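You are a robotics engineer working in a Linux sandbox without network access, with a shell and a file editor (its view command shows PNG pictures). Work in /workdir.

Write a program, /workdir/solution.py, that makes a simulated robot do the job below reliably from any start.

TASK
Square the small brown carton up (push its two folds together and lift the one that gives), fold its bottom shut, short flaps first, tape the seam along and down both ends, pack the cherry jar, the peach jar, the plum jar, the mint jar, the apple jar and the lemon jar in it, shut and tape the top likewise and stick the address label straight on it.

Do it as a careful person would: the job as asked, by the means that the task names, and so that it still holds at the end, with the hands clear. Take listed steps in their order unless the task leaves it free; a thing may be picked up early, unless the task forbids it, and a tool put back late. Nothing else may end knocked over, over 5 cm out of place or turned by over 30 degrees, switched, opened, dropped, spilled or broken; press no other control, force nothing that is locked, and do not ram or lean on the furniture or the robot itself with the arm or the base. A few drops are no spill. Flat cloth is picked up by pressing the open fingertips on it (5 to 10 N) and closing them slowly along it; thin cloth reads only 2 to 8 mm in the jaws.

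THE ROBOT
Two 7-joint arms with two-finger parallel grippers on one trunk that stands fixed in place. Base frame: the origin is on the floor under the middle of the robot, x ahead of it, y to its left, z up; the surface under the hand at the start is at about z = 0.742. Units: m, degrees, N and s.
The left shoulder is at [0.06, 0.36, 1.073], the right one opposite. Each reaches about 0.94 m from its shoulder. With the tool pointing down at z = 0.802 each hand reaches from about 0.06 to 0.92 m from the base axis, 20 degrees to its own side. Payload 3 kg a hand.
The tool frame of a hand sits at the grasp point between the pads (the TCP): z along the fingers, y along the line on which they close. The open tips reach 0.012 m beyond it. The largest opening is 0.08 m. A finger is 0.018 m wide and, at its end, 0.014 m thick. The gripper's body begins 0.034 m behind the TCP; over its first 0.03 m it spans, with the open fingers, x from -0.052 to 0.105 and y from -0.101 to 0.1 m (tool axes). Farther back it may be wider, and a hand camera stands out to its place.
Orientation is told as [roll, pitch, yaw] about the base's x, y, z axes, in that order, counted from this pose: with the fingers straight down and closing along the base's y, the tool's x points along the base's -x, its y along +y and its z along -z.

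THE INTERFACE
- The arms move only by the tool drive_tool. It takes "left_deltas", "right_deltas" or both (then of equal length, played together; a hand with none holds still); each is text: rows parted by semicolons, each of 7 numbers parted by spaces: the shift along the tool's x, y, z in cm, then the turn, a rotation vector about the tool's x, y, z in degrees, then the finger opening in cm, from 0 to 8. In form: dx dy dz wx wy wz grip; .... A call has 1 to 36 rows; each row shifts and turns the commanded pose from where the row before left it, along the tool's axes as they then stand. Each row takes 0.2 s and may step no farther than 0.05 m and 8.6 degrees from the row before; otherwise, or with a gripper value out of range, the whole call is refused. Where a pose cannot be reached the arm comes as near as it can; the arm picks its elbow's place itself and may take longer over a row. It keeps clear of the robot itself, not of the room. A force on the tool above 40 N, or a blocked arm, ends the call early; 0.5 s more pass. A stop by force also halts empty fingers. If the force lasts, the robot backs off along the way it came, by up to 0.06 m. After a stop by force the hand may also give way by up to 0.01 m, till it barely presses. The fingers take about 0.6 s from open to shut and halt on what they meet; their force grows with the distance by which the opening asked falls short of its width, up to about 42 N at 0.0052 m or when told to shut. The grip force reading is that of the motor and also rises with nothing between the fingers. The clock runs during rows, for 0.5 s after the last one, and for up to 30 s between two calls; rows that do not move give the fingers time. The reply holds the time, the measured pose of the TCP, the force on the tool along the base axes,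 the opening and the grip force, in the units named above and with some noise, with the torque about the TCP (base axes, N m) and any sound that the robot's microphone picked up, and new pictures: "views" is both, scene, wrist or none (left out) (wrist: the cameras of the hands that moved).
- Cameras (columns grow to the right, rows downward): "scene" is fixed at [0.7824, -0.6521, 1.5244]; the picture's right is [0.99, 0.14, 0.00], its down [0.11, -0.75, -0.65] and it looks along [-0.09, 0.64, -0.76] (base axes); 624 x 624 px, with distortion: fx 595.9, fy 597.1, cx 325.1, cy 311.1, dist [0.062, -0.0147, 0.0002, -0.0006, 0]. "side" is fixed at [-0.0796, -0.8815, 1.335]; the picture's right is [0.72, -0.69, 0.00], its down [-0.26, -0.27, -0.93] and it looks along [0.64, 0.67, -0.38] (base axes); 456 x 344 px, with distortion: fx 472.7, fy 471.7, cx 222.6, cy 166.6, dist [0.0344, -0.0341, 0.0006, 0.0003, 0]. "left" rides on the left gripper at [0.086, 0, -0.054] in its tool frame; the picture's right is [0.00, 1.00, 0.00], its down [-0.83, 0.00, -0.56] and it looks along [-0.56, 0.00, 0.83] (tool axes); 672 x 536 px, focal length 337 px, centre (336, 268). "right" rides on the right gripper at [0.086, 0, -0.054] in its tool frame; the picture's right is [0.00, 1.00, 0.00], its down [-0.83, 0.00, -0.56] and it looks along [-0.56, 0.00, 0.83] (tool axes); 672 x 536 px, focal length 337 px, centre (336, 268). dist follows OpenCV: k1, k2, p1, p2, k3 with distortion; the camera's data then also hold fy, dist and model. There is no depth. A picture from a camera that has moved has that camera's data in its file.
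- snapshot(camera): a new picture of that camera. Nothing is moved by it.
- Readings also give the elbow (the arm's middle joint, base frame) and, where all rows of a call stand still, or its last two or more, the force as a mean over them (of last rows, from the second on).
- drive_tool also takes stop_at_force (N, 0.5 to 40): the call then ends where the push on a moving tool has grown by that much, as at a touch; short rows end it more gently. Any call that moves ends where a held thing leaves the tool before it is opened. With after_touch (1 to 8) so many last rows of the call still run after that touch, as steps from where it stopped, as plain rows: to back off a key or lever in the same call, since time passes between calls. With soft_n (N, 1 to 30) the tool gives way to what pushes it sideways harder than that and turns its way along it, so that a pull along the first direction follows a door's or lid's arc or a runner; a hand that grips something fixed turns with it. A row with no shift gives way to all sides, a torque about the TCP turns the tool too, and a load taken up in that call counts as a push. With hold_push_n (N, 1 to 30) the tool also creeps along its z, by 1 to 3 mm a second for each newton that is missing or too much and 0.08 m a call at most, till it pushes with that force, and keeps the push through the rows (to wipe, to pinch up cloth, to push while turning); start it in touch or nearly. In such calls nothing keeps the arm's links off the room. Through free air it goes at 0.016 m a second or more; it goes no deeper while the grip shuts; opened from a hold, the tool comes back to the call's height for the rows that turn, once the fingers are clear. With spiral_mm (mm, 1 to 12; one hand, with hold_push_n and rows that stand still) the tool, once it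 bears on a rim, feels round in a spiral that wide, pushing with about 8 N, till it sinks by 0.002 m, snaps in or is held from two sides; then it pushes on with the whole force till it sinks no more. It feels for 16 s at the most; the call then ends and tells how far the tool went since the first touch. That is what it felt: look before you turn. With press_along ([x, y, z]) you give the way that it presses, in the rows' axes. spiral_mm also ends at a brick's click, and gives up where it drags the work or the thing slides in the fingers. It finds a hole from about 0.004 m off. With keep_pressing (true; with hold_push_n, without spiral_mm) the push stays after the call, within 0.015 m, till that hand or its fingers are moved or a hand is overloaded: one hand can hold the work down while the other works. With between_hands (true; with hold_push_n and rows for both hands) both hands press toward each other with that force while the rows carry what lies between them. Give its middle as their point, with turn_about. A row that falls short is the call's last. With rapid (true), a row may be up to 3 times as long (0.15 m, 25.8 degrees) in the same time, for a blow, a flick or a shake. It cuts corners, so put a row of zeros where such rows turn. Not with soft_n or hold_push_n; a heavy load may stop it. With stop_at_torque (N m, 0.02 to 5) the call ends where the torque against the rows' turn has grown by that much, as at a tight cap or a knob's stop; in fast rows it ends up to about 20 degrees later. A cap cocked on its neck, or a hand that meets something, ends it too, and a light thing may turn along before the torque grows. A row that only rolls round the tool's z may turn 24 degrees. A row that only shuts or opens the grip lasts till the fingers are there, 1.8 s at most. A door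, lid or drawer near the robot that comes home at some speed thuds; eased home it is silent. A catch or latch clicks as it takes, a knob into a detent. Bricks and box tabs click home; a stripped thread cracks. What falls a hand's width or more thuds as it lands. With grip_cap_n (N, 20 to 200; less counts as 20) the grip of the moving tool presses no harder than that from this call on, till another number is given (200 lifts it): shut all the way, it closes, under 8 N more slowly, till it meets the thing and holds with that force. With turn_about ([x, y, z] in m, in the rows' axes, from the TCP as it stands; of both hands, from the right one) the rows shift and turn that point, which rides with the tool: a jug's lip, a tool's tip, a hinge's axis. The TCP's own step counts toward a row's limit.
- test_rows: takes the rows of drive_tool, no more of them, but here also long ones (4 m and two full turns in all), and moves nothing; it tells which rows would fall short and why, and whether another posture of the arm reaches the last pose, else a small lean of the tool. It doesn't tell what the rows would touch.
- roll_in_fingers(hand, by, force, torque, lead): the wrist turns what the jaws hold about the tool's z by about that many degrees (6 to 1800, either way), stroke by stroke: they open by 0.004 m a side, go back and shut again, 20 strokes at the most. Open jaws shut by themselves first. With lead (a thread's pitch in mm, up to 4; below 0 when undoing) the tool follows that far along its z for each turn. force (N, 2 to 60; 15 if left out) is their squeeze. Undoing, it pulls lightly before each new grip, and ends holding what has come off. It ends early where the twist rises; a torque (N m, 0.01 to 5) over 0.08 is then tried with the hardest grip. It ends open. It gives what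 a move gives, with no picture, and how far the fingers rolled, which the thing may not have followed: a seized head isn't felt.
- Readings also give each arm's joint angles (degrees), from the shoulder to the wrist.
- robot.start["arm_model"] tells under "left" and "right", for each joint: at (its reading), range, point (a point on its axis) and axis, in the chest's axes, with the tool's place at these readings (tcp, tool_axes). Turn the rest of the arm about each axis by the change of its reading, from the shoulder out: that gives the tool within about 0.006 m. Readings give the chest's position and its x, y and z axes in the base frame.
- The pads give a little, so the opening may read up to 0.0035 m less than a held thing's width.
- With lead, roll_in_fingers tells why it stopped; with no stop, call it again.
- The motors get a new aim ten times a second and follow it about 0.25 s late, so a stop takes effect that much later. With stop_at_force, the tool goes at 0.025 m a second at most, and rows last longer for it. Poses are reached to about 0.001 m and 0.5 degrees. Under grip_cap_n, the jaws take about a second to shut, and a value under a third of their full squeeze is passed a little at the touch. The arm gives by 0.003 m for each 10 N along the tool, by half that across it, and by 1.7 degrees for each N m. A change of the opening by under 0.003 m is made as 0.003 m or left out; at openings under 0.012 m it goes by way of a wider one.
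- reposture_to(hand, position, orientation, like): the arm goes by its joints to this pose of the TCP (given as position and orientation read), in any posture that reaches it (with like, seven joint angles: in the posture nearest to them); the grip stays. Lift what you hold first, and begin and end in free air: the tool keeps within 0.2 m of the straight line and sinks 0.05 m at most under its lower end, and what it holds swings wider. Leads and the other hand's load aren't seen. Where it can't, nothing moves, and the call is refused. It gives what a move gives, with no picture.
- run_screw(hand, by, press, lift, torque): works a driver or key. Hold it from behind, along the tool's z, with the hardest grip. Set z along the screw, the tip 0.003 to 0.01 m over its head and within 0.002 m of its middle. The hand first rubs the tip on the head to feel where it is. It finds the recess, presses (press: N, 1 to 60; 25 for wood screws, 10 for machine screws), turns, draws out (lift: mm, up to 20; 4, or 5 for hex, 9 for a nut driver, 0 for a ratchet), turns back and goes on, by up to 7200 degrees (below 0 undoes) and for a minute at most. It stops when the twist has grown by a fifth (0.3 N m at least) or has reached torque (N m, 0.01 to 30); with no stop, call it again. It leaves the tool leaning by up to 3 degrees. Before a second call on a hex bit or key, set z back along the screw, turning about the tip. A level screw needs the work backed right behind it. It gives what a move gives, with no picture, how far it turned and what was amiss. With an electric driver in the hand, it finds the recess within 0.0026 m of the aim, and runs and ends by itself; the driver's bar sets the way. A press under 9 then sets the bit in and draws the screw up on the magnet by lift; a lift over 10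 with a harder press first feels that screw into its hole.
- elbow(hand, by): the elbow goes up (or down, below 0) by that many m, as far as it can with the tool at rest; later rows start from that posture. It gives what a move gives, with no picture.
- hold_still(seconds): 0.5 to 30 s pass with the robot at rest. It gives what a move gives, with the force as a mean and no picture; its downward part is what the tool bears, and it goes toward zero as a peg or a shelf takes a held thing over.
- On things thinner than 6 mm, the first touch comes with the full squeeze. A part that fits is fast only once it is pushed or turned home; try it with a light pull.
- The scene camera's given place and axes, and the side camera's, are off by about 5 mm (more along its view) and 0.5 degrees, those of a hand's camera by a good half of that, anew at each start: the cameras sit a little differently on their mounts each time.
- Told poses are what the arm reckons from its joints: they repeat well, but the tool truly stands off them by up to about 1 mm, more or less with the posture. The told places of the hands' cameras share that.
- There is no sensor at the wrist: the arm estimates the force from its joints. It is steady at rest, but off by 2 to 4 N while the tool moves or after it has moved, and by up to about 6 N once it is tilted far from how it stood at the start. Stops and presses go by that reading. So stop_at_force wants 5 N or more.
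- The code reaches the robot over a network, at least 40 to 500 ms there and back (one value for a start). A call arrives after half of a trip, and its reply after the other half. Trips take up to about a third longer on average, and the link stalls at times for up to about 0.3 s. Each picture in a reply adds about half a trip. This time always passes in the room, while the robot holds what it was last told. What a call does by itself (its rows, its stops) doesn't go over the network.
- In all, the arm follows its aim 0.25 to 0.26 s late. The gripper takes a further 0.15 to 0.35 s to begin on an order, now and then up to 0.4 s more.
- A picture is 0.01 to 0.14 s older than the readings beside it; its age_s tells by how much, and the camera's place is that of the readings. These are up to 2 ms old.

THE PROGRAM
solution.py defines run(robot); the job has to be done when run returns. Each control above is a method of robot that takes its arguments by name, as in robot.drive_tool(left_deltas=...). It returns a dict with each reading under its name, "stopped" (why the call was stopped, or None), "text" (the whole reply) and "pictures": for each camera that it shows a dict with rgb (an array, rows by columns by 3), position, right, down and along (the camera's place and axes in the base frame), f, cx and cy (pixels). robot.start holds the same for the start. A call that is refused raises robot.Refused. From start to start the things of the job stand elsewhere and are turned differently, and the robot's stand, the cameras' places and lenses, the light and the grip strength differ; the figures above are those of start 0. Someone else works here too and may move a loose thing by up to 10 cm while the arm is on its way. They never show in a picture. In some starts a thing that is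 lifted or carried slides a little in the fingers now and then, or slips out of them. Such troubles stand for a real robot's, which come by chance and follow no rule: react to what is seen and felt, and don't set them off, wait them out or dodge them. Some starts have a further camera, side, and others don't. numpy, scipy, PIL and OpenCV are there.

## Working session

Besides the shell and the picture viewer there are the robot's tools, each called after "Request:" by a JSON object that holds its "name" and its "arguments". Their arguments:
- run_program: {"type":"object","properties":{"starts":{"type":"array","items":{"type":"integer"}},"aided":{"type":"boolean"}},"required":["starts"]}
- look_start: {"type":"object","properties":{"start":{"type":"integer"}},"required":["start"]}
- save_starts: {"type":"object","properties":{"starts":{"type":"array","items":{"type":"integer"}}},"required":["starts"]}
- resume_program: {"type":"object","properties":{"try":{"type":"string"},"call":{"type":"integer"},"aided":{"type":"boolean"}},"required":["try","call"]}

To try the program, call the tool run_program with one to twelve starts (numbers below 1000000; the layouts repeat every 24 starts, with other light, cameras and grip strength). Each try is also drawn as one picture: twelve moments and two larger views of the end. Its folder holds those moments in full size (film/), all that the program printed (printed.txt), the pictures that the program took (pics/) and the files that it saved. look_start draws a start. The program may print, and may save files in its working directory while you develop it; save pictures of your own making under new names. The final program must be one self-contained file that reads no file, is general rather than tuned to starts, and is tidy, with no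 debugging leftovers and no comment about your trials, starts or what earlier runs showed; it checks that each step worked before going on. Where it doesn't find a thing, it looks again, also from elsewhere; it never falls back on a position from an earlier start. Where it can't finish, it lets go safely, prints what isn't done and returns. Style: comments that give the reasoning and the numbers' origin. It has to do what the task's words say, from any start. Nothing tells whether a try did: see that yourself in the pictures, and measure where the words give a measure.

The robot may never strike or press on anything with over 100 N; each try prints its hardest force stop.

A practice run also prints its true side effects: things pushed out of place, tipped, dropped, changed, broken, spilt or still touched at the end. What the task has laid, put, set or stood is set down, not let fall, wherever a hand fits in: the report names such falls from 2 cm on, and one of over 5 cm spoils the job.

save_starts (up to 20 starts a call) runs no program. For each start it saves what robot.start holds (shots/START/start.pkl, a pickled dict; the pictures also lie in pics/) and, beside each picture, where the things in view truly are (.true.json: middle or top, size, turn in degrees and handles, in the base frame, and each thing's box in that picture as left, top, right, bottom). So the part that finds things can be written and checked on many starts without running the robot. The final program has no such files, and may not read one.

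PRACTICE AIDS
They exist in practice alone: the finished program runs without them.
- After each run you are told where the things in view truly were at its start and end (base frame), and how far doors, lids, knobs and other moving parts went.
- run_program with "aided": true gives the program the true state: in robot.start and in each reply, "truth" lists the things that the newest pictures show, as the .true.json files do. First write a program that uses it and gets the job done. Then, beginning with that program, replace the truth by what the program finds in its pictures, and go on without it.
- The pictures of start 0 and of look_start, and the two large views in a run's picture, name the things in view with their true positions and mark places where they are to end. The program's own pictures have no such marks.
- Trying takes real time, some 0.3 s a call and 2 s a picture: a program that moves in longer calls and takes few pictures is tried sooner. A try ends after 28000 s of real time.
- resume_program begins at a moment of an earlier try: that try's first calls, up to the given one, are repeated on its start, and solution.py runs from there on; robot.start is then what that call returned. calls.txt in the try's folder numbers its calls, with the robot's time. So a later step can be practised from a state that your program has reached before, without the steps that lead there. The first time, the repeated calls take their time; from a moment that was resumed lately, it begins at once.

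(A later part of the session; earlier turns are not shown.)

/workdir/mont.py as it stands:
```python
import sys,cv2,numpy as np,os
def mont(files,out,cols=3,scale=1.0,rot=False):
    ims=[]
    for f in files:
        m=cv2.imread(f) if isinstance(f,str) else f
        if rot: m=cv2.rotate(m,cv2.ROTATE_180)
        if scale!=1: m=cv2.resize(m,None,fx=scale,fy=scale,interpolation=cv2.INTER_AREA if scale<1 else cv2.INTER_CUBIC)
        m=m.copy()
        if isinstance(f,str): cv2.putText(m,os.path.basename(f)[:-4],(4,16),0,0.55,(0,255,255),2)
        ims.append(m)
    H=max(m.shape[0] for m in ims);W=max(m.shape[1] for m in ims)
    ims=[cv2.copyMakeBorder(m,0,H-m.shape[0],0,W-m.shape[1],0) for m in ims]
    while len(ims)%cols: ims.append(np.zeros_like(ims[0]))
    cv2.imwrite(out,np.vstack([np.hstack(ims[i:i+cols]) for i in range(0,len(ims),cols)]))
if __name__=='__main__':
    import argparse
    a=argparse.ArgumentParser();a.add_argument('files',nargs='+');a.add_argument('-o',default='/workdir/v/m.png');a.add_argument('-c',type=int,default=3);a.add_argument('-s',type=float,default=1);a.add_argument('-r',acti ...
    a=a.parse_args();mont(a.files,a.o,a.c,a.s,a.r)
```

```bash
cd /workdir && sed -n 301,667p src/f_job.py
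```

```text
        def hanging(dip):
            """The carton is above the jars by the time that it swings out of the place where it lay."""
            free = np.interp(dip, [25, 64], [0.015, JAR_H + 0.012])
            return carrying(vec(*pinch.place[:2], TABLE + free + (PINCH + WALL_H + FLAP) * sin(dip) + 0.09 * cos(dip)), dip)

        box = Frame(*self.work.pose, BOTTOM_UP)
        angle = 39  # it was opened to 88, and off its side its weight no longer holds it shut
        stand = shear_pose(box, "left", angle, offset, 0)
        arms.go("left", *map(hanging, range(25, 91, 13)), stand + (JAR_H + 0.016) * Z, stand + 0.02 * Z, step=0.025, swing=6)
        arms.go("left", stand - 0.003 * Z, step=0.004, wait=2)
        reach = np.clip(arms.reading("left").place[2] - BOTTOM_UP, PINCH - 0.004, PINCH + 0.01)
        self.box = box

        offsets = {"left": offset, "right": -0.02}  # away from the sharp corner, where a finger would not fit in

        def shear(angles, lean=22, hands=HANDS, **options):
            arms.together({hand: [shear_pose(box, hand, each, offsets[hand], lean, reach) for each in angles]
                           for hand in hands}, **options)

        shear([angle], 10, ["left"], swing=5)  # any more and the stiff crease would tip the carton
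        pinch = shear_pose(box, "right", angle, offsets["right"], 14, reach).opened(6.6)
        arms.repose("right", pinch + 0.08 * Z - 0.03 * box.left)
        arms.go("right", pinch + 0.045 * Z, pinch, step=0.015, wait=1)
        self.pinch_flap("right")
        # The corners stop at 135 degrees; then the flaps begin to twist the fingers open.
        shear(np.linspace(angle, 128, 20), wait=1)
        pinched = sum(map(arms.opening, HANDS))
        for each in range(137, 153, 3):
            shear([each], wait=2)
            if sum(map(arms.opening, HANDS)) > pinched + 0.001:
                break
        shear([each], wait=25)  # the set grows for some seconds
        shear(np.linspace(each, 88, 13))
        shear([88], lean=18, wait=1)
        for hand in ("right", "left"):
            arms.set_grip(hand, 4)
        arms.both(lambda hand: [arms.aim[hand] + 0.07 * Z + 0.04 * SIDE[hand] * box.left], step=0.025)

    def pinch_flap(self, hand):
        self.arms.set_grip(hand, 0, grip_cap_n=25)
        if not 0.0015 < self.arms.opening(hand) < 0.012:
            raise Trouble("the fingers missed the flap")

    # ------------------------------------------------------------ folding

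    def splay(self):
        """Bends the long flaps out of the way. From 150 degrees they spring back to level."""
        arms, box = self.arms, self.box
        self.flank()
        arms.both(lambda hand: [splay_pose(box, hand, 12) + 0.06 * Z, splay_pose(box, hand, 12)], step=0.025)
        arms.both(lambda hand: [splay_pose(box, hand, angle) for angle in range(0, -151, -10)], wait=8)
        arms.both(lambda hand: [splay_pose(box, hand, angle) for angle in range(-135, -59, 15)]
                  + [splay_pose(box, hand, -60) + 0.08 * Z])
        self.spread = self.look_at_box((-85, -85))
        if max(self.spread) > -60:
            raise Trouble("a long flap does not stay out of the way")

    def fold_shut(self, deepest):
        """Short flaps first, then the long ones. The right hand is left holding both of these down."""
        arms, box = self.arms, self.box
        # The short flaps are overbent, both at once so that the carton stays put; they then rest at about 60 degrees.
        start = {hand: crease_pose(box, self.skew, hand, -24) for hand in HANDS}
        arms.repose("right", start["right"] + 0.1 * Z, (0, 0, 35, 135, 15, 30, -6))
        arms.repose("left", start["left"] + 0.1 * Z, (-5, 30, 30, 90, -5, 50, -130))
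        arms.both(lambda hand: [start[hand] + 0.05 * Z, start[hand]], step=0.025)
        arms.both(lambda hand: [crease_pose(box, self.skew, hand, angle) for angle in np.linspace(0, deepest, 12)], wait=12)
        arms.both(lambda hand: [crease_pose(box, self.skew, hand, angle) for angle in np.arange(deepest, 29, -15)]
                  + [crease_pose(box, self.skew, hand, 30) + 0.1 * Z])
        self.spread = self.look_at_box(self.spread)
        box = self.box

        # The right fingers hold both short flaps down on the wall's edge, which also anchors the carton.
        hold = rim_pose(box, -0.074, 10)
        arms.together({"left": [Pose(box.at(-0.02, 0.2, 0.15), box.down(-90, -30), 8)], "right": [hold + 0.1 * Z]})
        arms.go("right", hold + 0.05 * Z, hold - 0.007 * Z, step=0.015, wait=2)
        for hand, rest, press in zip(HANDS, self.spread, (0.006, 0.003)):
            if hand == "right":
                arms.go(hand, hold + 0.05 * Z - 0.02 * box.left)
            beside = fold_pose(box, hand, rest) + 0.025 * SIDE[hand] * box.left
            arms.go(hand, beside + 0.06 * Z, beside)
            arms.go(hand, *[fold_pose(box, hand, angle) for angle in np.linspace(rest, 90, 19)],
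                    fold_pose(box, hand, 90) - press * Z, wait=2)
        # The right hand turns about its near finger till the far one lies on the left flap, and frees the left hand.
        pressing, pivot = arms.aim["right"], box.at(-0.012, 0.05 - HALF_W, CARD / 2)
        twisted = pressing.turned(turn(Z, 33), pivot)
        arms.go("right", *[pressing.turned(turn(Z, angle) @ turn(box.left, -3), pivot) for angle in (0, 8, 16, 24, 33)],
                twisted, twisted - 0.005 * Z, wait=2)
        shut = fold_pose(box, "left", 90)
        arms.go("left", shut + 0.01 * box.left + 0.015 * Z, shut + 0.12 * box.left + 0.08 * Z)
        if min(self.look_at_box((90, 90), ["left"])) < 72:
            raise Trouble("the long flaps are not shut")

    # ------------------------------------------------------------ taping

    def take_gun(self):
        """Returns the pose in which it was gripped."""
        arms, room = self.arms, self.room
        for shift in (0, -0.04, 0.02, -0.02):
            gun, views = room.gun, []
            for a, n, yaw in ((0.04, -0.05, -90), (GUN_GRIP, 0, -180)):
                arms.repose("left", Pose(gun.at(a + shift, n, 0.21), gun.down(yaw), 8))
                views += arms.look("left")
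            gun, _, share = locate(views, gun_outline, redness, GUN_Z, gun.pose, 0.12, 21, [0.012], [0.003])
            if share < 0.4:
                continue
            moved, room.gun = norm(gun.origin - room.gun.origin) > 0.02, gun
            if moved:
                continue
            pose = Pose(gun.at(GUN_GRIP, 0), gun.down(-180), 5)
            arms.go("left", pose + 0.05 * Z, step=0.03)
            arms.go("left", pose, step=0.015, wait=1)
            arms.set_grip("left", 0, grip_cap_n=200)
            if abs(arms.opening("left") - 0.022) < 0.004:
                arms.shift("left", 0.02 * Z, step=0.01)
                arms.shift("left", 0.13 * Z, step=0.03)
                return pose
            arms.go("left", pose, pose + 0.2 * Z, step=0.025)
        raise Trouble("the tape gun cannot be picked up")

    def feel(self, pose_at, start, way):
        """Moves the roller on in steps of 2 mm till it lags, and returns where it touched."""
        arms = self.arms
        direction = (pose_at(start + way).place - pose_at(start).place)
        arms.go("left", pose_at(start), step=0.012, wait=2)
        free = arms.lag("left", ROLLER)
        for step in np.arange(0.002, 0.026, 0.002):
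            arms.go("left", pose_at(start + way * step), wait=2)
            behind = (free - arms.lag("left", ROLLER)) @ direction
            if behind > 0.002:
                return start + way * (step - behind)
        raise Trouble("the roller does not meet the carton")

    def tape(self):
        """One strip: up the near wall, along the seam and down the far wall, where the blade cuts it."""
        arms, box = self.arms, self.box
        home = self.take_gun()
        tail, touch = -0.053, HALF_L + CARD / 2 + ROLLER_R

        def roll(*path, **options):
            arms.sounds = ""
            arms.go("left", *[gun_pose(box, *point) for point in path], **options)
            return arms.sounds

        over = vec(0.62, box.origin[1] + 0.25, 1.1)
        arms.go("left", Pose(over, turn(Y, 35) @ home.axes, 0), gun_pose(box, -0.128, 0.06, 90, 0.08))
        roll((-touch - 0.02, 0.03, 90), (-touch - 0.02, tail, 90))
        near = self.feel(lambda a: gun_pose(box, a, tail, 90), -touch - 0.012, 1)
        # The tape takes from 2.5 N on, which is 3.5 mm; from 7 mm on the gun pries the fingers open.
        roll((near + 0.005, tail, 90), step=0.002, wait=2)
        if "rip" not in roll((near + 0.005, -0.011, 90), step=0.008, wait=1):
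            raise Trouble("the tape does not take")
        # Under load the roller locks on the edge, so it is eased round it.
        roll((near + 0.003, 0.001, 92), (near + 0.005, 0.009, 94), (near + 0.011, 0.015, 96), (near + 0.02, 0.017, 100),
             step=0.008)
        top = self.feel(lambda h: gun_pose(box, near + 0.021, h, 100), 0.018, -1) - 0.003
        roll((near + 0.044, top, 100), step=0.008, wait=1)
        # The tape now holds the flaps. The right hand moves off the seam and pins the carton by its wall.
        hold = rim_pose(box, -0.068, 38)
        arms.go("right", arms.aim["right"] + 0.02 * Z, hold + 0.025 * Z, hold - 0.005 * Z, step=0.02, wait=2)
        # The gun tips back on the way: below 135 degrees its blade would meet the far wall first.
        far = near + 2 * touch
        if "rip" not in roll((0, top, 104), (0.046, top, 115), (far - 0.029, top, 138), step=0.012, swing=5):
            raise Trouble("the tape does not run")
        roll((far - 0.016, top - 0.001, 138), (far - 0.004, top, 138), (far + 0.004, 0.004, 138), step=0.005)
        far = self.feel(lambda a: gun_pose(box, a, -0.014, 138), far + 0.005, -1) - 0.004
        roll((far, -0.014, 138), (far, tail, 138), step=0.007, wait=2)
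        for pitch, back in ((134, 0), (130, 0.001), (126, 0.003), (122, 0.005), (118, 0.006), (114, 0.007)):
            if "snap" in roll((far + back, tail, pitch), swing=2, wait=2):
                break
        else:
            raise Trouble("the tape is not cut")
        roll((far + 0.014, tail, pitch), (far + 0.016, 0.04, 115), step=0.02)
        roll((0.05, 0.08, 90, 0.1))

        home = home.opened(0)
        arms.go("left", Pose(over, turn(Y, 30) @ home.axes, 0), home + 0.1 * Z)
        arms.go("left", home + 0.02 * Z, step=0.02)
        arms.go("left", home, step=0.006, wait=2)
        arms.set_grip("left", 5)
        arms.shift("left", 0.2 * Z)
        arms.go("right", hold + 0.1 * Z)
        self.flank()
        if min(self.look_at_box((90, 90))) < 72:
            raise Trouble("the tape does not hold the flaps")

    # ------------------------------------------------------------ turning over

    def turn_over(self):
        """Both hands lay the carton on its far end; then the left one lifts it upright by a flap."""
        arms, box, work = self.arms, self.box, self.work
        # The hands clamp it near the end that comes up, so that they stay high over the table.
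        start, heading = box.at(-0.068, 0, -0.024), 10
        lying = vec(work.origin[0] + 0.07, work.origin[1], TABLE + HALF_L + CARD / 2 + 0.068)
        rim = FLAP + WALL_H - 0.023  # from the clamp to the open flaps' edges

        def clamp(*stages, **options):
            arms.both(lambda hand: [clamp_pose(hand, *stage) for stage in stages], **options)

        for hand, like in (("left", (15, 25, 0, 125, 120, 70, -160)), ("right", (-10, 45, 20, 90, 65, 85, -130))):
            arms.repose(hand, clamp_pose(hand, start + 0.15 * Z, box.heading, 0, -0.04), like)
        clamp((start, box.heading, 0, -0.025), (start, box.heading, 0, -0.008), step=0.025)
        clamp((start, box.heading, 0, 0.005), step=0.003, wait=2)  # about 9 N
        arc = []
        for roll in np.linspace(0, 90, 13):
            place = start + (lying - start) * roll / 90
            place[2] = TABLE + 0.02 + (lying[2] - TABLE) * sin(roll) + rim * cos(roll)
            arc.append((place, box.heading + (heading - box.heading) * roll / 90, roll, 0.005))
        clamp(*arc, step=0.02)
        clamp((lying, heading, 90, 0.005), step=0.005, wait=2)
        clamp((lying, heading, 90, -0.006), step=0.004)
        clamp((lying + 0.02 * Z, heading, 90, -0.03), (lying + 0.12 * Z, heading, 90, -0.05))
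        self.withdraw("right")

        def carrying(place, yaw, roll, grip=0):
            return Pose(place, turn(Z, yaw) @ down(180, 0, roll - 90), grip)

        ahead = turn(Z, heading)
        pinch = carrying(lying + ahead @ vec(0.022 - rim, HALF_W, -0.058), heading, 0, 4)
        arms.repose("left", Pose((0.48, work.origin[1] + 0.18, 1.08), down(-90), 4))
        arms.repose("left", pinch + ahead @ vec(-0.08, 0.02, 0.12), (50, 32, 0, 135, -120, 85, -14))
        arms.go("left", pinch - 0.05 * ahead[:, 0], pinch, step=0.02, wait=1)
        self.pinch_flap("left")
        stand, arc = work.at(0.01, HALF_W, FLAP - 0.022), []
        for roll in np.linspace(0, 90, 13):
            place = pinch.place + (stand - pinch.place) * roll / 90
            place[2] = TABLE + 0.025 + (pinch.place[2] - TABLE) * cos(roll) + (stand[2] - TABLE) * sin(roll)
            arc.append(carrying(place, heading + (work.heading - heading) * roll / 90, roll))
        arms.go("left", *arc, step=0.02)
        arms.go("left", carrying(stand, work.heading, 90), step=0.006, wait=2)
        arms.set_grip("left", 3)
        arms.shift("left", 0.1 * Z)
        self.box = work

    # ------------------------------------------------------------ packing

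    def pack(self):
        for name, slot in zip(JAR_TINTS, SLOTS):
            hand = self.hand_for(name)
            if abs(self.arms.aim[other(hand)].place[1] - self.box.origin[1]) < 0.2:
                self.withdraw(other(hand))
            self.pack_jar(hand, name, *slot)
        self.flank()
        self.spread = self.look_at_box(self.spread)

    def pack_jar(self, hand, name, a, n, yaw, lean, push):
        arms, side = self.arms, SIDE[hand]
        self.take_jar(hand, name, [PACK_GRIP], [lean])
        del self.room.jars[name]
        box = self.box
        yaw += box.heading

        def at(a, n, h, grip=0):
            return upright_grip(box.at(a, n, h), yaw, lean, grip)

        # The jar comes in from the side, between the short flaps. At the ends the floor is two cards thick.
        low = TABLE + (2 * CARD if a else CARD) + JAR_H + PACK_GRIP - UPRIGHT
        arms.go(hand, arms.aim[hand].raised_to(TRANSIT), step=0.03)
        self.swing_to(hand, box.at(0.9 * a, 0.17 * side, 0.11), yaw, lean)
        arms.go(hand, at(0.9 * a, n, 0.11), at(a, n, 0.06), wait=1)
        arms.go(hand, at(a, n, low + 0.006), step=0.012, wait=1)
        arms.go(hand, at(a, n, low), step=0.003, wait=2)
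        if not self.holds_jar(hand):
            raise Trouble(f"the {name} jar slipped out")
        arms.set_grip(hand, 5.4)
        arms.shift(hand, 0.025 * Z, step=0.012)
        if push:
            arms.go(hand, at(a, n - 0.045 * push, low + 0.025), at(a, n - 0.045 * push, low), step=0.012, wait=1)
            arms.go(hand, at(a, 0.0115 * push, low), step=0.005, wait=2)
            arms.go(hand, at(a, 0.005 * push, low), at(a, 0.005 * push, low + 0.03), step=0.015)
        arms.go(hand, at(0.8 * a, 0, 0.11, JAR_OPEN))

    # ------------------------------------------------------------ the label

    def take_label(self):
        arms, room = self.arms, self.room
        for shift in (0, -0.04, 0.02, -0.02):
            label = room.label
            arms.repose("right", Pose(label.at(shift - 0.07, 0, 0.17), label.down(), 8))
            label, _, share = locate(arms.look("right"), label_outline, whiteness, LABEL_Z, label.pose, 0.12, 21)
            if share < 0.6:
                continue
            room.label = label
            # Its near end sticks out of the feeder. It is pinched a little above its plane, so as not to lever it.
            pinch = label_pose(label.at(LABEL_BITE - LABEL_L / 2, 0, 0.004), label.heading, 3)
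            arms.repose("right", pinch - 0.06 * label.along + 0.12 * Z, (-70, 70, 63, 122, -150, 36, 0))
            arms.go("right", pinch - 0.04 * label.along, pinch, step=0.02, wait=1)
            arms.set_grip("right", 1.4)
            arms.set_grip("right", 0, grip_cap_n=25)
            arms.shift("right", 0.02 * Z, step=0.005)
            arms.shift("right", 0.04 * Z + 0.01 * label.along, step=0.008)
            arms.shift("right", 0.07 * Z + 0.01 * label.along, step=0.015)
            return
        raise Trouble("the label is not to be seen")

    def stick_label(self):
        """On the right top flap, beside the seam, as the leaflet shows."""
        arms, box = self.arms, self.box
        self.withdraw("left")
        self.take_label()
        n, free = -0.034, LABEL_L - LABEL_BITE

        def laying(h, back=0.0, grip=0):
            """The label hangs at 46 degrees. Its far end lands first, and the hand sinks round that end."""
            chord = free - np.interp(h, [0.018, 0.05], [0.0025, 0.0005])
            a = LABEL_L / 2 - np.sqrt(chord ** 2 - min(h, 0.07) ** 2)
            return label_pose(box.at(a - back, n, CARD / 2 + h), box.heading, grip)

        arms.go("right", laying(0.13), laying(0.09), step=0.03, wait=2)
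        arms.go("right", *map(laying, (0.07, 0.06, 0.05, 0.04, 0.03, 0.024, 0.019)), step=0.006, wait=1)
        # The glue holds on to the lower finger, which is therefore drawn out slowly, along the label.
        arms.set_grip("right", 1.2)
        arms.go("right", laying(0.019, 0.035, 1.2), step=0.004, wait=1)
        arms.go("right", label_pose(box.at(-0.12, n, 0.14), box.heading, 1.2))

        # The right fingers rub it down with about 6 N, which would drag the carton if the left ones did not pin it.
        def rubbing(a, across, h):
            return touching(box.at(a, n + across, CARD / 2 + h), Z, box.down(90, 32), 0)

        hold = rim_pose(box, 0.074, 12)
        arms.repose("right", rubbing(0, -0.03, 0.15))
        arms.repose("left", hold + 0.12 * Z)
        arms.go("left", hold + 0.02 * Z, step=0.025)
        arms.go("left", hold - 0.006 * Z, step=0.008, wait=1)
        for across in (0, 0.022, -0.024):
            arms.go("right", rubbing(0.02, across, 0.015), step=0.025)
            arms.go("right", rubbing(0.02, across, -0.0008), step=0.005)
            arms.go("right", rubbing(-0.045, across, -0.0008), rubbing(0.045, across, -0.0008), rubbing(0.045, across, 0.015),
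                    step=0.01)
        arms.both(lambda hand: [arms.aim[hand] + 0.08 * Z], step=0.025)
        self.look_at_box((90, 90))
        label, _, share = locate(arms.look(*HANDS), label_outline, whiteness, UPRIGHT + CARD / 2,
                                 (*self.box.at(0, n)[:2], self.box.heading), 0.04, 21)
        self.withdraw(*HANDS)
        if share < 0.5 or abs(label.heading - self.box.heading) > 5:
            raise Trouble("the label does not lie straight")

    # ------------------------------------------------------------ all of it

    def steps(self):
        return [("find the things", self.survey),
                ("square the carton up", self.square_up),
                ("stand it bottom up", self.stand_bottom_up),
                ("spread the long bottom flaps", self.splay),
                ("fold the bottom shut", lambda: self.fold_shut(112)),
                ("tape the bottom", self.tape),
                ("turn the carton over", self.turn_over),
                ("spread the long top flaps", self.splay),
                ("pack the jars", self.pack),
                ("fold the top shut", lambda: self.fold_shut(106)),  # the jars stop the short flaps sooner
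                ("tape the top", self.tape),
                ("stick the label on", self.stick_label)]

    def let_go(self):
        pass


def run(robot):
    job = Job(robot)
    steps = job.steps()
    for index, (name, step) in enumerate(steps):
        try:
            step()
        except (Trouble, robot.Refused) as trouble:
            job.let_go()
            print(f"Stopped: {trouble}. Not done: {'; '.join(name for name, _ in steps[index:])}.")
            return
    print("The carton is packed, taped and labelled.")
```

```bash
cd /workdir && cat mk devtail.py L C vdev.py ed.py; cat v/f.py; cat exp.py; nproc
```

```text
#!/usr/bin/env python3
"""mk final | mk LAST [folder:step ...]   env: TRACE, LETGO, EXP=file"""
import sys,glob,pickle,os
src=''.join(open(f).read() for f in sorted(glob.glob('/workdir/src/*.py')))
if sys.argv[1]!='final':
    res=[(a.split(':')[0],int(a.split(':')[1])) for a in sys.argv[2:]]; E=os.environ
    src+=open('/workdir/devtail.py').read()+f'\nLAST={int(sys.argv[1])}\nRESUME={res}\nLET_GO={bool(E.get("LETGO"))}\nTRACE={E.get("TRACE","")!r}\nEXP={open(E["EXP"]).read() if "EXP" in E else ""!r}\n'
    for r in res: print(r,'resume call',pickle.load(open('/workdir/runs/%s/ck%d.pkl'%r,'rb'))['n'])
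compile(src,'solution.py','exec'); open('/workdir/solution.py','w').write(src)


# ================================================================ DEV
import sys, pickle, os, traceback, glob
np.set_printoptions(precision=4, suppress=True, linewidth=250)
_log = open("log.txt", "w")
def log(*a): print(*a, file=_log, flush=True)
def _pack(o):
    if isinstance(o, Frame): return ("F", *o.pose, o.origin[2])
    if isinstance(o, Pose): return ("P", o.place, o.axes, o.grip)
    if isinstance(o, dict): return {k: _pack(v) for k, v in o.items() if k not in ("robot", "pictures", "truth", "arms", "room")}
    return o
def _unpack(o):
    if isinstance(o, tuple) and o and isinstance(o[0], str): return {"F": Frame, "P": Pose}[o[0]](*o[1:])
    if isinstance(o, dict): return {k: _unpack(v) for k, v in o.items()}
    return o
def _where():
    f = sys._getframe(2); out = []
    while f and len(out) < 2:
        if isinstance(f.f_locals.get("self"), Job) and f.f_code.co_name[0] != "<": out.append("%s:%d" % (f.f_code.co_name, f.f_lineno))
        f = f.f_back
    return " ".join(out[:1])
class Proxy:
    def __init__(s, r): s.r, s.start, s.Refused, s.n, s.T, s.job, s.hist = r, r.start, r.Refused, 0, {}, None, []; s.truth(r.start)
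    def truth(s, rep):
        for t in rep.get("truth", []): s.T[t["name"].replace("small brown ", "")] = dict(t, n=s.n)
    def __getattr__(s, name):
        def call(**k):
            s.n += 1; w = _where(); rep = getattr(s.r, name)(**k); s.truth(rep)
            if name == "snapshot":
                if k["camera"] in HANDS: s.hist.append((s.n, k["camera"], {a: b for a, b in s.job.arms.reply.items() if a not in ("pictures", "truth")}, dict(s.T)))
                return rep
            hands = [k["hand"]] if "hand" in k else [h for h in HANDS if h + "_deltas" in k]
            line = "%d %s %s" % (s.n, w, "RP" if name == "reposture_to" else "")
            for h in hands:
                p = np.array(rep[h + "_position"]); lag = (p - (np.array(k["position"]) if "position" in k else s.job.arms.aim[h].place)) * 1000
                line += " |%s %.3f,%.3f,%.3f lag %.1f,%.1f,%.1f F %.0f,%.0f,%.0f g%.1f q%s" % (h[0], *p, *lag, *rep[h + "_wrist_force"], rep[h + "_opening"] * 1000, ",".join("%.0f" % q for q in rep[h + "_joint angles"]))
            if "left" in hands and abs(rep["left_opening"] - 0.022) < 0.003 and "position" not in k:
                from_ = s.job.arms.reply; s.job.arms.reply = rep; A = s.job.arms; line += " ROL %.1f,%.1f,%.1f T%.2f" % (*(A.lag("left", ROLLER) @ s.job.box.axes * 1000), np.dot(rep["left_torque"], s.job.box.left)); A.reply = from_
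            log(line, *[l for l in rep["text"].split("\n") if "heard" in l or "short by" in l], "STOP " + rep["stopped"] if rep["stopped"] else "")
            if TRACE and TRACE in w: log("       ", s.state())
            return rep
        return call
    def state(s, snap=True):
        if not s.T: return ""
        if snap: s.snapshot(camera="scene")
        T = s.T; out = "TRUTH"
        if "carton left wall" in T and "carton right wall" in T:
            l, r = (np.array(T["carton %s wall" % k]["centre"]) for k in ("left", "right")); c = (l + r) / 2
            out += " box %.4f %.4f %.4f psi %.1f age %d" % (*c, (np.degrees(np.arctan2(*(l - r)[1::-1])) + 90) % 180 - 90, s.n - min(T["carton %s wall" % k]["n"] for k in ("left", "right")))
        if "carton" in T: out += " ctn %s y%s t%s" % (T["carton"]["centre"], T["carton"]["yaw"], T["carton"]["tilt"])
        out += " " + " ".join("".join(w[:2] for w in k.split()[1:3]) + " %.0f" % t["now"] for k, t in T.items() if "now" in t and t["n"] > s.n - 4)
        return out
    def things(s):
        return " ".join("%s %s%s" % (k[:5], ",".join("%.3f" % v for v in t.get("handles", [t["centre"]])[0]), " y%s t%s" % (t["yaw"], t["tilt"]) if "jar" not in k or t["tilt"] > 2 else "") for k, t in s.T.items() if "carton" not in k and "feeder" not in k and "centre" in t)
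_locate = locate
def locate(views, shape, *a, **k):
    F, extra, share = _locate(views, shape, *a, **k)
    log("  LOC %s %s %.4f %.4f %.1f" % (_where(), shape.__name__, *F.pose), np.round(extra, 3 if "gun" in shape.__name__ else 1), "share %.2f" % share)
    if "top" in shape.__name__ or "lying" in shape.__name__: log("     ", PROXY.state(PROXY.n > 8))
    return F, extra, share
_notice = Room.notice_jars
def _notice2(self, *a, **k):
    seen = _notice(self, *a, **k)
    log("  JARS", *["%s %s" % (n[:3], ",".join("%.1f" % v for v in (self.jars[n][:2] - PROXY.T[n + " jar"]["centre"][:2]) * 1000) if n + " jar" in PROXY.T else self.jars[n][:2]) for n in seen])
    return seen
Room.notice_jars = _notice2
def run(robot):
    global PROXY
    P = PROXY = Proxy(robot); first = 0
    if RESUME:
        cks = [(pickle.load(open("/workdir/runs/%s/ck%d.pkl" % r, "rb")), r) for r in RESUME]
        ck, (src, first) = min(cks, key=lambda c: sum(norm(np.subtract(c[0]["arms"]["reply"][h + "_position"], robot.start[h + "_position"])) for h in HANDS) + 1e-4 * abs(c[0]["arms"]["reply"]["clock"] - robot.start.get("clock", 0)))
        log("resumed from", src, first); P.n = ck["n"]; P.T = ck["T"]; P.start = ck["arms"]["reply"]
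    job = P.job = Job(P)
    if RESUME:
        for o, k in ((job, "job"), (job.arms, "arms"), (job.room, "room")): o.__dict__.update(_unpack(ck[k]))
    try:
        if EXP: exec(EXP, dict(globals(), job=job, arms=job.arms, P=P, src=src if RESUME else None))
        for i, (name, step) in enumerate(job.steps()):
            if i < first: continue
            pickle.dump(dict(job=_pack(job.__dict__), arms=_pack(job.arms.__dict__), room=_pack(job.room.__dict__), n=P.n, T=P.T), open("ck%d.pkl" % i, "wb"))
            if i > LAST: break
            log("== STEP %d %s (call %d, t %.0f)" % (i, name, P.n, job.arms.reply["clock"]))
            step()
            log("   ", P.state()); log("   ", P.things())
            if i == 0: log("    room", job.room.front, job.room.right, job.room.wall, "work", job.work.pose, "mounts", *job.arms.mounts.values(), "jars", *["%s %s" % (n[:3], p[:2]) for n, p in job.room.jars.items()])
        log("== END OK t %.0f" % job.arms.reply["clock"])
    except (Trouble, robot.Refused) as e:
        log("== TROUBLE", str(e)[:110], [f.name + ":%d" % f.lineno for f in traceback.extract_tb(e.__traceback__)][1:]); log("   ", P.state()); log("   ", P.things())
        if LET_GO: job.let_go()
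    except Exception:
        log("== CRASH", traceback.format_exc())
    pickle.dump(P.hist, open("hist.pkl", "wb"))
#!/bin/bash
# L RUNDIR [filter]: show log ; L -s RUN: summary of all starts of a run
if [ "$1" = -s ]; then for d in /workdir/runs/$2_*; do echo "# $(basename $d)"; grep -E "${3:-==}" $d/log.txt | tail -${4:-1} | cut -c1-${W:-230}; done; exit; fi
d=$(ls -d /workdir/runs/$1); shift; cut -c1-${W:-230} $d/log.txt | ${@:-cat}
#!/bin/bash
# compact log: C RUNDIR FROM_PATTERN [sed range end]
sed -n "/$2/,${3:-\$}p" /workdir/runs/$1/log.txt | grep -v "^    cherr" | sed -E "s/ F [-0-9,]+//g; s/0\.([0-9]{3})/.\1/g; s/^([0-9]+) [a-z_]+:/\1 :/; s/STOP stopped in/STOP/; ${Q:+s/ q[-0-9,]+//g}" | cut -c1-${W:-200}
"""offline access to saved pictures as View objects"""
import sys,glob,json,pickle,cv2,numpy as np
def build(parts=None):
    return ''.join(open(f).read() for f in sorted(glob.glob('/workdir/src/*.py')))
exec(build())
np.set_printoptions(precision=4,suppress=True,linewidth=200)
def finger_hulls(p,R,g):
    F=np.array([(x,y,z) for x in(-.013,.013) for y,z in((-.004,.016),(.018,.016),(.03,-.02),(.03,-.05),(-.004,-.05))])
    return [p+((F+[0,g/2,0])*[1,s,1])@R.T for s in(1,-1)]
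def loadv(path,g=0.08,mount=np.zeros(6)):
    c=json.load(open(path+'.json')); c['rgb']=cv2.imread(path+'.png')[:,:,::-1].copy()
    A=np.column_stack([c['right'],c['down'],c['along']]); C=np.column_stack([(0,1,0),(-.827,0,-.563),(-.563,0,.827)]); R=A@np.linalg.inv(C); p=np.array(c['position'])-R@(0.086,0,-0.054)
    return View(path.split('_')[-1],c,finger_hulls(p,R,g),mount)
def survey(s):
    d=glob.glob(f'/workdir/runs/051_start{s}')[0]
    return [loadv(f[:-4]) for f in sorted(glob.glob(d+'/pics/*t.png'))],pickle.load(open(d+'/truth.pkl','rb'))
NAMES='cherry peach plum mint apple lemon'.split()
from mont import mont
def show(views,outlines=(),out='/workdir/v/m.png',cols=3,scale=0.7,rot=True):
    ims=[]
    for v in views:
        m=np.ascontiguousarray(np.nan_to_num(v.rgb,nan=60).astype(np.uint8)[...,::-1])
        for P in outlines:
            for u in v.pixels(P): cv2.circle(m,(int(np.clip(u[0],-99,999)),int(np.clip(u[1],-99,999))),1,(255,255,0),-1)
        ims.append(m)
    mont(ims,out,cols=cols,scale=scale,rot=rot)
def unpack(o):
    if isinstance(o,tuple) and o and isinstance(o[0],str): return {"F":Frame,"P":Pose}[o[0]](*o[1:])
    if isinstance(o,dict): return {k:unpack(v) for k,v in o.items()}
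    return o
def ckpt(run,i=None):
    f=sorted(glob.glob(f'/workdir/runs/{run}/ck*.pkl'),key=lambda f:int(f.split('ck')[-1][:-4]))[-1] if i is None else f'/workdir/runs/{run}/ck{i}.pkl'
    return unpack(pickle.load(open(f,'rb')))
def hist(run,mounts=None):
    """{call: View} with .T truth"""
    H=pickle.load(open(f'/workdir/runs/{run}/hist.pkl','rb')); files=[f for f in sorted(glob.glob(f'/workdir/runs/{run}/pics/*t.png')) if not f.split('/')[-1].startswith('000')][-len(H):]
    mounts=mounts or ckpt(run)['arms']['mounts']; out={}
    for (n,cam,rep,T),f in zip(H,files):
        assert f.endswith(cam+'.png')
        c=json.load(open(f[:-4]+'.json')); c['rgb']=cv2.imread(f)[:,:,::-1].copy()
        class R: start=rep
        A=Arms(R); A.mounts=mounts; v=out[n]=A.view(cam,c); v.T=T; v.file=f; v.arms=A
    return out
"""ed(file_prefix, old, new): exact unique replace in src"""
import glob
def ed(p,old,new):
    f=glob.glob(f'/workdir/src/{p}*.py')[0] if len(p)<3 else '/workdir/'+p; s=open(f).read()
    assert s.count(old)==1,(s.count(old),old); open(f,'w').write(s.replace(old,new))
import sys,glob,cv2,numpy as np
sys.path.insert(0,'/workdir')
from mont import mont
ims=[]
for a in sys.argv[2:]:
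    run,_,k=a.partition(':')
    f=sorted(glob.glob(f'/workdir/runs/{run}/pics/*'+(k or 'scene')+'*.png'))[-1]
    ims.append(cv2.imread(f)); print(f)
mont(ims,'/workdir/v/m.png',cols=int(sys.argv[1]),scale=1,rot=False)
box=job.box
home=job.take_gun()
tail, touch = -0.053, HALF_L + CARD / 2 + ROLLER_R
def roll(*path, **options):
    arms.go("left", *[gun_pose(box, *point) for point in path], **options)
over = vec(0.62, box.origin[1] + 0.25, 1.1)
arms.go("left", Pose(over, turn(Y, 35) @ home.axes, 0), gun_pose(box, -0.128, 0.06, 90, 0.08))
roll((-touch - 0.02, 0.03, 90), (-touch - 0.02, tail, 90))
near = job.feel(lambda a: gun_pose(box, a, tail, 90), -touch - 0.012, 1)
log("near",near+touch)
roll((near + 0.005, tail, 90), step=0.002, wait=2)
log(P.state())
roll((near + 0.005, -0.011, 90), step=0.008, wait=1)
log(P.state())
roll((near + 0.003, 0.001, 92), (near + 0.005, 0.009, 94), (near + 0.011, 0.015, 96), (near + 0.02, 0.017, 100), step=0.008)
log(P.state())
roll((near + 0.02, 0.05, 100), step=0.008)
log(P.state()); log(P.things())
raise Trouble("end")
2
```

```bash
cd /workdir && Q=1 ./C 058_start12 "STEP 11" | head -40; echo; Q=1 ./C 058_start21 "STEP 1" | tail -32
```

```text
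== STEP 11 stick the label on (call 404, t 883)
405 :802  |l .568,.192,.985 lag 0.4,0.5,0.3 g80.1 
406 :804 RP |l .520,.449,1.070 lag 0.4,-1.3,-0.4 g80.1 
407 :1356 RP |r .670,-.205,.987 lag -0.3,0.1,-0.2 g80.1 
  LOC take_label:1357 label_outline .7403 -.2087 -3.3 [] share 0.97
409 :1363 RP |r .629,-.202,.949 lag 0.3,0.1,0.3 g80.1 
410 :1364  |r .689,-.206,.828 lag 0.1,0.2,-0.2 g30.2 
411 :1365  |r .689,-.206,.828 lag -0.2,-0.0,0.1 g14.3 
412 :1366  |r .688,-.205,.834 lag -0.5,0.7,5.3 g2.6 
413 :1367  |r .689,-.206,.848 lag 0.0,0.2,-0.0 g0.3 
414 :1368  |r .698,-.206,.888 lag -0.6,0.0,0.2 g0.3 
415 :1369  |r .708,-.207,.958 lag -0.3,-0.0,-0.0 g0.3 
416 :1386  |r .617,.034,.932 lag 0.8,-0.0,-0.9 g0.3 
417 :1387  |r .595,.024,.861 lag 1.3,0.2,-0.8 g0.3 
418 :1389  |r .595,.024,.862 lag 1.3,0.2,-0.7 g12.2 
419 :1390  |r .562,.009,.861 lag 1.1,0.6,-0.8 g12.2 
420 :1391  |r .518,-.010,.981 lag -0.1,0.9,-0.9 g12.2 
421 :1398 RP |r .648,.017,1.001 lag -0.5,0.3,0.3 g12.2 
422 :1399 RP |l .593,.139,.970 lag 0.1,0.8,-0.0 g80.1 
423 :1400  |l .592,.136,.870 lag -0.3,-1.6,0.4 g80.1 
424 :1401  |l .592,.136,.851 lag -0.3,-1.3,7.4 g79.8 
425 :1403  |r .655,.051,.866 lag 0.8,-1.1,0.3 g0.0 
426 :1404  |r .654,.052,.852 lag 0.7,-0.3,2.1 g0.0 
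427 :1405  |r .678,.062,.866 lag 1.1,-0.7,-0.4 g0.0 
428 :1403  |r .646,.071,.866 lag 1.0,-1.2,-0.1 g0.0 
429 :1404  |r .646,.072,.852 lag 1.1,-0.3,2.1 g0.0 
430 :1405  |r .618,.059,.852 lag -48.9,-24.0,-13.6 g0.0 STOP row 12 (right hand): the force on the tool passed its limit at 40 N (the readings are from after the stop); the commanded pose is now the m
== TROUBLE stopped in row 12 (right hand): the force on the tool passed its limit at 40 N (the readings are from after th ['stick_label:1405', 'go:525', 'together:549', 'note:522']
    TRUTH box .6310 .0840 .7890 psi 30.4 age 0 ctn [.672, .019, .789] y-150.0 t90 rito 90 riwa 88 bato 90 bawa 92 babo 90 lebo 90 lewa 88 frbo 90 leto 90 frto 90

88 :1040  |l .710,.323,.773 lag 0.6,-1.2,1.1 g0.0 |r .707,-.042,.786 lag -1.1,-1.7,-2.1 g79.6 
89 :1041  |l .710,.323,.758 lag 0.6,-1.0,1.3 g0.0 |r .708,-.042,.771 lag -0.6,-1.4,-2.0 g79.6 
90 :1042  |l .710,.307,.758 lag 0.9,9.8,1.2 g0.0 |r .710,-.025,.770 lag 1.9,-12.1,-3.3 g80.0 
91 :1047  |l .710,.314,.758 lag 0.7,8.9,0.9 g0.0 |r .711,-.009,.849 lag 2.6,-11.2,-1.7 g80.0 
92 :1055  |l .710,.306,.758 lag 0.9,9.4,1.1 g0.0 |r .710,-.025,.770 lag 1.2,-12.3,-3.5 g80.0 
93 :1056  |l .709,.316,.762 lag 0.2,-1.3,0.8 g0.0 |r .708,-.034,.776 lag -0.8,-1.2,-2.5 g79.6 
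94 :1057  |l .710,.317,.931 lag 0.5,-0.3,0.8 g0.0 |r .708,-.034,.927 lag -0.2,-1.0,-2.7 g79.6 
95 :875  |l .710,.317,.931 lag 0.4,-0.4,0.9 g0.0 |r .708,-.034,.927 lag -0.3,-0.9,-2.8 g79.6 
96 :876  |l .709,.269,.984 lag -0.2,-0.2,1.5 g79.6 |r .708,-.052,.980 lag -0.1,-1.4,-2.2 g79.6 
  JARS min 0.8,-0.1
  LOC find_lying:865 lying_outline .7085 .1177 -0.1 [3.8] share 0.73
      TRUTH box .7100 .1180 .7480 psi -90.0 age 0 ctn [0.71, .193, .744] y-90.0 t0 lebo -0 lewa 2 leto 0 riwa 2 ribo -0 bawa 178 rito -0
100 :1040  |l .710,.321,.772 lag 0.8,-1.1,1.1 g0.0 |r .708,-.043,.785 lag -0.7,-1.1,-2.6 g79.6 
101 :1041  |l .709,.322,.757 lag 0.3,-0.8,1.2 g0.0 |r .707,-.043,.771 lag -0.9,-1.1,-1.8 g79.6 
102 :1042  |l .710,.305,.758 lag 0.9,10.0,1.8 g0.0 |r .710,-.026,.770 lag 1.8,-11.7,-2.5 g80.0 
103 :1047  |l .709,.312,.758 lag 0.6,8.4,1.5 g0.0 |r .711,-.011,.849 lag 2.5,-11.8,-1.1 g80.0 
104 :1055  |l .710,.305,.758 lag 1.1,9.9,2.0 g0.0 |r .710,-.026,.770 lag 2.0,-11.8,-2.8 g80.0 
105 :1056  |l .709,.314,.763 lag 0.4,-1.6,1.6 g0.0 |r .708,-.036,.775 lag -0.4,-1.6,-2.1 g79.6 
106 :1057  |l .709,.315,.931 lag -0.2,-0.1,1.1 g0.0 |r .708,-.036,.927 lag -0.3,-1.4,-2.9 g79.6 
107 :875  |l .709,.315,.931 lag -0.1,-0.2,1.4 g0.0 |r .708,-.036,.928 lag -0.3,-1.5,-2.0 g79.6 
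108 :876  |l .709,.267,.984 lag 0.4,-0.3,2.0 g79.8 |r .708,-.053,.980 lag 0.0,-0.8,-2.0 g79.6 
  JARS min 0.6,-0.2
  LOC find_lying:865 lying_outline .7086 .1161 -0.0 [3.8] share 0.73
      TRUTH box .7100 .1165 .7480 psi -90.0 age 0 ctn [0.71, .192, .744] y-90.0 t0 lebo 0 lewa 2 leto 0 riwa 2 ribo -0 bawa 178 rito -0
112 :1040  |l .709,.320,.775 lag 0.4,-1.2,2.3 g0.0 |r .708,-.044,.788 lag -0.3,-0.8,-1.2 g79.6 
113 :1041  |l .709,.320,.760 lag 0.3,-1.2,2.3 g0.0 |r .708,-.044,.772 lag -0.7,-1.0,-2.0 g79.6 
114 :1042  |l .710,.304,.759 lag 1.0,9.8,1.4 g0.0 |r .710,-.028,.771 lag 1.9,-11.9,-2.9 g80.0 
115 :1047  |l .709,.304,.759 lag 0.1,2.0,0.6 g0.0 |r .709,-.005,.850 lag 0.6,-4.4,-2.1 g80.0 
116 :1052  |l .711,.350,.764 lag 1.9,5.3,5.9 g0.0 |r .710,.121,.917 lag 1.4,-4.4,3.8 g80.0 
117 :1053  |l .709,.344,.760 lag 0.4,36.5,2.1 g0.0 |r .709,.093,.912 lag 0.1,115.1,91.8 g80.0 STOP row 6 (right hand): the force on the tool passed its limit at 40 N (the readings are from after the s
== TROUBLE stopped in row 6 (right hand): the force on the tool passed its limit at 40 N (the readings are from after the ['square_up:1026', 'open_by_folds:1053', 'follow:1037', 'both:528', 'together:
    TRUTH box .7100 .1810 .8185 psi -90.0 age 0 ctn [0.71, .199, .744] y-90.0 t0 lebo 0 lewa 76 leto 0 riwa 76 ribo -0 bawa 104 babo -0 rito -0 bato 0
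```

```bash
cd /workdir && for s in 12 13 14 15 16 18 20 21 22 23; do echo "# $s"; grep -E "open_by_folds:(1041|1042|1047|1052|1053|1055)|find_lying" runs/058_start$s/log.txt | sed -E "s/ q[-0-9,]+//g; s/open_by_folds//; s/0\.([0-9]{3})/.\1/g; s/ g[0-9.]+//g" | cut -c1-130 | tail -6; done 2>&1 | head -80
```

```text
# 12
74 :1041  |l .755,.276,.757 lag 0.3,-0.6,0.3 F -1,-2,2 |r .642,-.070,.773 lag -2.2,0.1,-0.3 F 0,1,2 
75 :1042  |l .750,.263,.757 lag 3.6,11.5,0.7 F 6,18,0 |r .650,-.055,.771 lag -2.6,-10.1,-2.4 F -5,-19,2 
76 :1047  |l .750,.262,.757 lag 1.1,2.7,-0.7 F -1,4,0 |r .656,-.032,.851 lag -1.6,-2.9,0.2 F -1,-6,2 
77 :1052  |l .764,.305,.762 lag 2.7,4.9,4.2 F 3,7,6 |r .694,.088,.918 lag -1.3,-2.7,5.6 F -1,-5,10 
78 :1053  |l .751,.264,.757 lag 0.8,-0.4,-0.1 F -1,-3,0 |r .649,-.049,.819 lag -2.1,0.2,-0.1 F 2,0,2 
  LOC find_lying:865 lying_outline .6938 .0838 -17.6 [27.9] share 0.61
# 13
57 :1041  |l .675,.161,.758 lag -0.1,-1.3,0.9 F 1,2,-1 |r .747,-.195,.773 lag 0.0,-0.0,-0.4 F -0,-1,-0 
58 :1042  |l .681,.146,.757 lag 0.0,9.6,0.3 F -4,20,3 |r .745,-.181,.774 lag 3.1,-12.5,0.8 F 3,-20,1 
59 :1047  |l .679,.146,.757 lag -0.1,1.7,-0.3 F 1,7,-2 |r .740,-.156,.853 lag 1.6,-3.2,1.8 F -0,-6,1 
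60 :1052  |l .671,.189,.760 lag 0.5,3.0,3.0 F -2,11,4 |r .716,-.033,.918 lag 2.2,-4.0,5.9 F -1,-6,8 
61 :1053  |l .678,.149,.758 lag -0.3,-0.8,1.0 F 1,1,0 |r .743,-.173,.820 lag 0.4,0.0,0.4 F -1,-0,-0 
  LOC find_lying:865 lying_outline .7155 -.0372 11.4 [28.] share 0.62
# 14
76 :1041  |l .612,.326,.756 lag -0.4,1.4,-0.8 F 1,1,1 |r .677,-.035,.773 lag 0.9,-1.0,-0.4 F -0,0,1 
77 :1042  |l .616,.309,.755 lag -1.2,10.4,-1.6 F -3,20,1 |r .676,-.018,.772 lag 4.9,-11.0,-0.9 F 2,-17,1 
78 :1047  |l .615,.309,.756 lag -0.1,2.7,-1.8 F -1,5,-1 |r .670,.005,.850 lag 2.0,-3.4,-0.4 F 1,-4,1 
79 :1052  |l .609,.355,.760 lag 1.4,5.9,2.4 F -1,11,7 |r .649,.129,.917 lag 2.8,-3.6,5.4 F -0,-6,9 
80 :1053  |l .615,.312,.756 lag 0.4,0.7,-0.8 F 2,1,0 |r .673,-.014,.820 lag 1.0,-1.6,0.1 F 0,1,-0 
  LOC find_lying:865 lying_outline .6464 .1261 9.6 [27.9] share 0.61
# 15
105 :1041  |l .737,.204,.757 lag 0.1,0.8,0.5 F -1,1,2 |r .683,-.157,.773 lag -0.3,-0.3,-0.6 F 1,-1,1 
106 :1042  |l .735,.188,.757 lag 2.6,11.4,0.4 F 1,20,2 |r .689,-.141,.772 lag 1.1,-10.8,-1.5 F -2,-20,1 
107 :1047  |l .735,.188,.757 lag 1.3,3.6,0.0 F 0,7,2 |r .691,-.118,.850 lag 0.5,-3.2,-0.7 F 0,-7,2 
108 :1052  |l .743,.234,.762 lag 2.4,6.4,5.1 F 2,10,8 |r .709,.007,.919 lag 0.9,-3.1,6.7 F -2,-8,13 
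109 :1053  |l .735,.191,.758 lag 0.1,0.8,0.9 F -1,-0,2 |r .687,-.136,.819 lag -0.1,-0.5,-0.9 F 1,-0,1 
  LOC find_lying:865 lying_outline .7071 .0018 -8.0 [27.2] share 0.64
# 16
74 :1041  |l .622,.319,.757 lag -0.2,0.0,-0.0 F 0,-0,-1 |r .733,-.031,.774 lag 1.4,-2.2,0.2 F -1,0,1 
75 :1042  |l .628,.302,.755 lag -1.8,9.0,-1.3 F -5,17,2 |r .730,-.015,.773 lag 6.1,-12.7,-0.4 F 4,-18,-0 
76 :1047  |l .626,.302,.756 lag -1.3,1.6,-1.6 F -0,4,-2 |r .721,.008,.851 lag 2.7,-4.1,0.2 F -0,-4,-1 
77 :1052  |l .614,.346,.759 lag -0.3,3.9,1.4 F -2,8,4 |r .684,.129,.917 lag 3.5,-4.3,5.0 F -0,-8,10 
78 :1053  |l .626,.306,.756 lag -0.4,0.0,-0.9 F -1,1,1 |r .726,-.010,.819 lag 1.1,-1.8,-0.1 F -2,1,-1 
  LOC find_lying:865 lying_outline .6826 .1251 17.5 [27.9] share 0.63
# 18
87 :1041  |l .710,.325,.757 lag 0.1,-0.7,0.7 F 2,0,0 |r .711,-.039,.775 lag 0.2,0.3,1.4 F -0,1,0 
88 :1042  |l .711,.309,.757 lag 0.9,11.2,0.8 F 1,20,1 |r .713,-.024,.773 lag 3.1,-11.5,-0.3 F -0,-20,-0 
89 :1047  |l .711,.309,.758 lag 0.4,3.0,0.5 F 1,6,-0 |r .712,.001,.853 lag 1.3,-3.2,2.2 F 0,-6,1 
90 :1052  |l .712,.354,.762 lag 1.5,4.7,4.5 F 2,11,5 |r .712,.127,.918 lag 1.5,-3.1,6.4 F 0,-5,8 
91 :1053  |l .710,.311,.758 lag -0.1,-1.1,0.8 F 0,0,1 |r .711,-.017,.820 lag 0.9,0.4,0.8 F 1,1,-1 
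  LOC find_lying:865 lying_outline .7102 .1217 0.3 [29.6] share 0.60
# 20
61 :1041  |l .734,.210,.756 lag 0.6,0.7,-0.4 F 2,-1,1 |r .690,-.151,.774 lag 0.1,1.1,0.2 F -1,0,0 
62 :1042  |l .733,.196,.755 lag 3.2,13.3,-1.3 F 2,20,-3 |r .694,-.134,.773 lag 0.9,-9.1,-0.2 F -3,-18,0 
63 :1047  |l .732,.195,.755 lag 0.9,4.4,-2.3 F 3,5,-3 |r .696,-.111,.852 lag 0.8,-1.8,1.4 F -3,-6,-0 
64 :1052  |l .739,.240,.760 lag 2.7,6.3,2.8 F 3,6,4 |r .711,.014,.918 lag 0.3,-2.3,5.7 F -3,-6,8 
65 :1053  |l .733,.198,.756 lag 0.9,1.0,-1.2 F 0,1,0 |r .693,-.129,.820 lag -0.0,1.1,0.3 F -2,1,0 
  LOC find_lying:865 lying_outline .7092 .0097 -6.7 [28.8] share 0.63
# 21
113 :1041  |l .709,.320,.760 lag 0.3,-1.2,2.3 F -0,-2,-0 |r .708,-.044,.772 lag -0.7,-1.0,-2.0 F 0,1,1 
114 :1042  |l .710,.304,.759 lag 1.0,9.8,1.4 F 2,18,-1 |r .710,-.028,.771 lag 1.9,-11.9,-2.9 F -1,-20,1 
115 :1047  |l .709,.304,.759 lag 0.1,2.0,0.6 F 2,3,-2 |r .709,-.005,.850 lag 0.6,-4.4,-2.1 F -0,-4,1 
116 :1052  |l .711,.350,.764 lag 1.9,5.3,5.9 F -0,13,8 |r .710,.121,.917 lag 1.4,-4.4,3.8 F -2,-8,9 
117 :1053  |l .709,.344,.760 lag 0.4,36.5,2.1 F -0,3,2 |r .709,.093,.912 lag 0.1,115.1,91.8 F 0,-0,1 STOP stopped in row 6 (right 
== TROUBLE stopped in row 6 (right hand): the force on the tool passed its limit at 40 N (the readings are from after the ['square
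# 22
74 :1041  |l .722,.227,.757 lag 2.7,1.3,0.4 F 1,-2,-0 |r .714,-.139,.773 lag 0.8,-0.5,-0.1 F -1,0,-1 
75 :1042  |l .722,.210,.757 lag 3.6,11.6,0.3 F 2,18,1 |r .716,-.122,.772 lag 2.4,-10.6,-1.1 F -2,-18,0 
76 :1047  |l .721,.210,.757 lag 2.8,3.3,-0.2 F -0,3,0 |r .715,-.099,.851 lag 1.6,-3.0,-0.1 F -2,-4,-0 
77 :1052  |l .723,.255,.761 lag 3.8,5.4,3.9 F 0,8,6 |r .718,.028,.918 lag 2.7,-2.9,5.8 F -2,-5,8 
78 :1053  |l .721,.213,.757 lag 2.4,0.9,-0.1 F 0,-2,-1 |r .714,-.117,.819 lag 1.0,-0.2,-0.4 F -1,0,-1 
  LOC find_lying:865 lying_outline .7158 .0240 -1.3 [28.3] share 0.61
# 23
74 :1041  |l .711,.223,.757 lag 0.5,-0.4,0.4 F 2,1,2 |r .708,-.141,.772 lag -2.4,-0.5,-1.5 F -3,-1,0 
75 :1042  |l .712,.208,.756 lag 1.6,10.9,-0.7 F 2,22,2 |r .710,-.125,.771 lag -0.3,-11.9,-2.7 F -1,-22,1 
76 :1047  |l .711,.208,.756 lag 0.5,3.4,-1.2 F 0,5,-1 |r .709,-.101,.849 lag -1.4,-3.8,-1.8 F 0,-9,2 
77 :1052  |l .713,.253,.761 lag 1.9,5.4,3.3 F 1,11,5 |r .710,.025,.917 lag -1.0,-3.7,4.9 F -1,-9,13 
78 :1053  |l .711,.210,.757 lag 0.4,-0.3,-0.4 F 0,-0,-0 |r .708,-.119,.817 lag -3.2,-0.7,-2.2 F 1,-0,1 
  LOC find_lying:865 lying_outline .7103 .0205 0.0 [27.1] share 0.55
```

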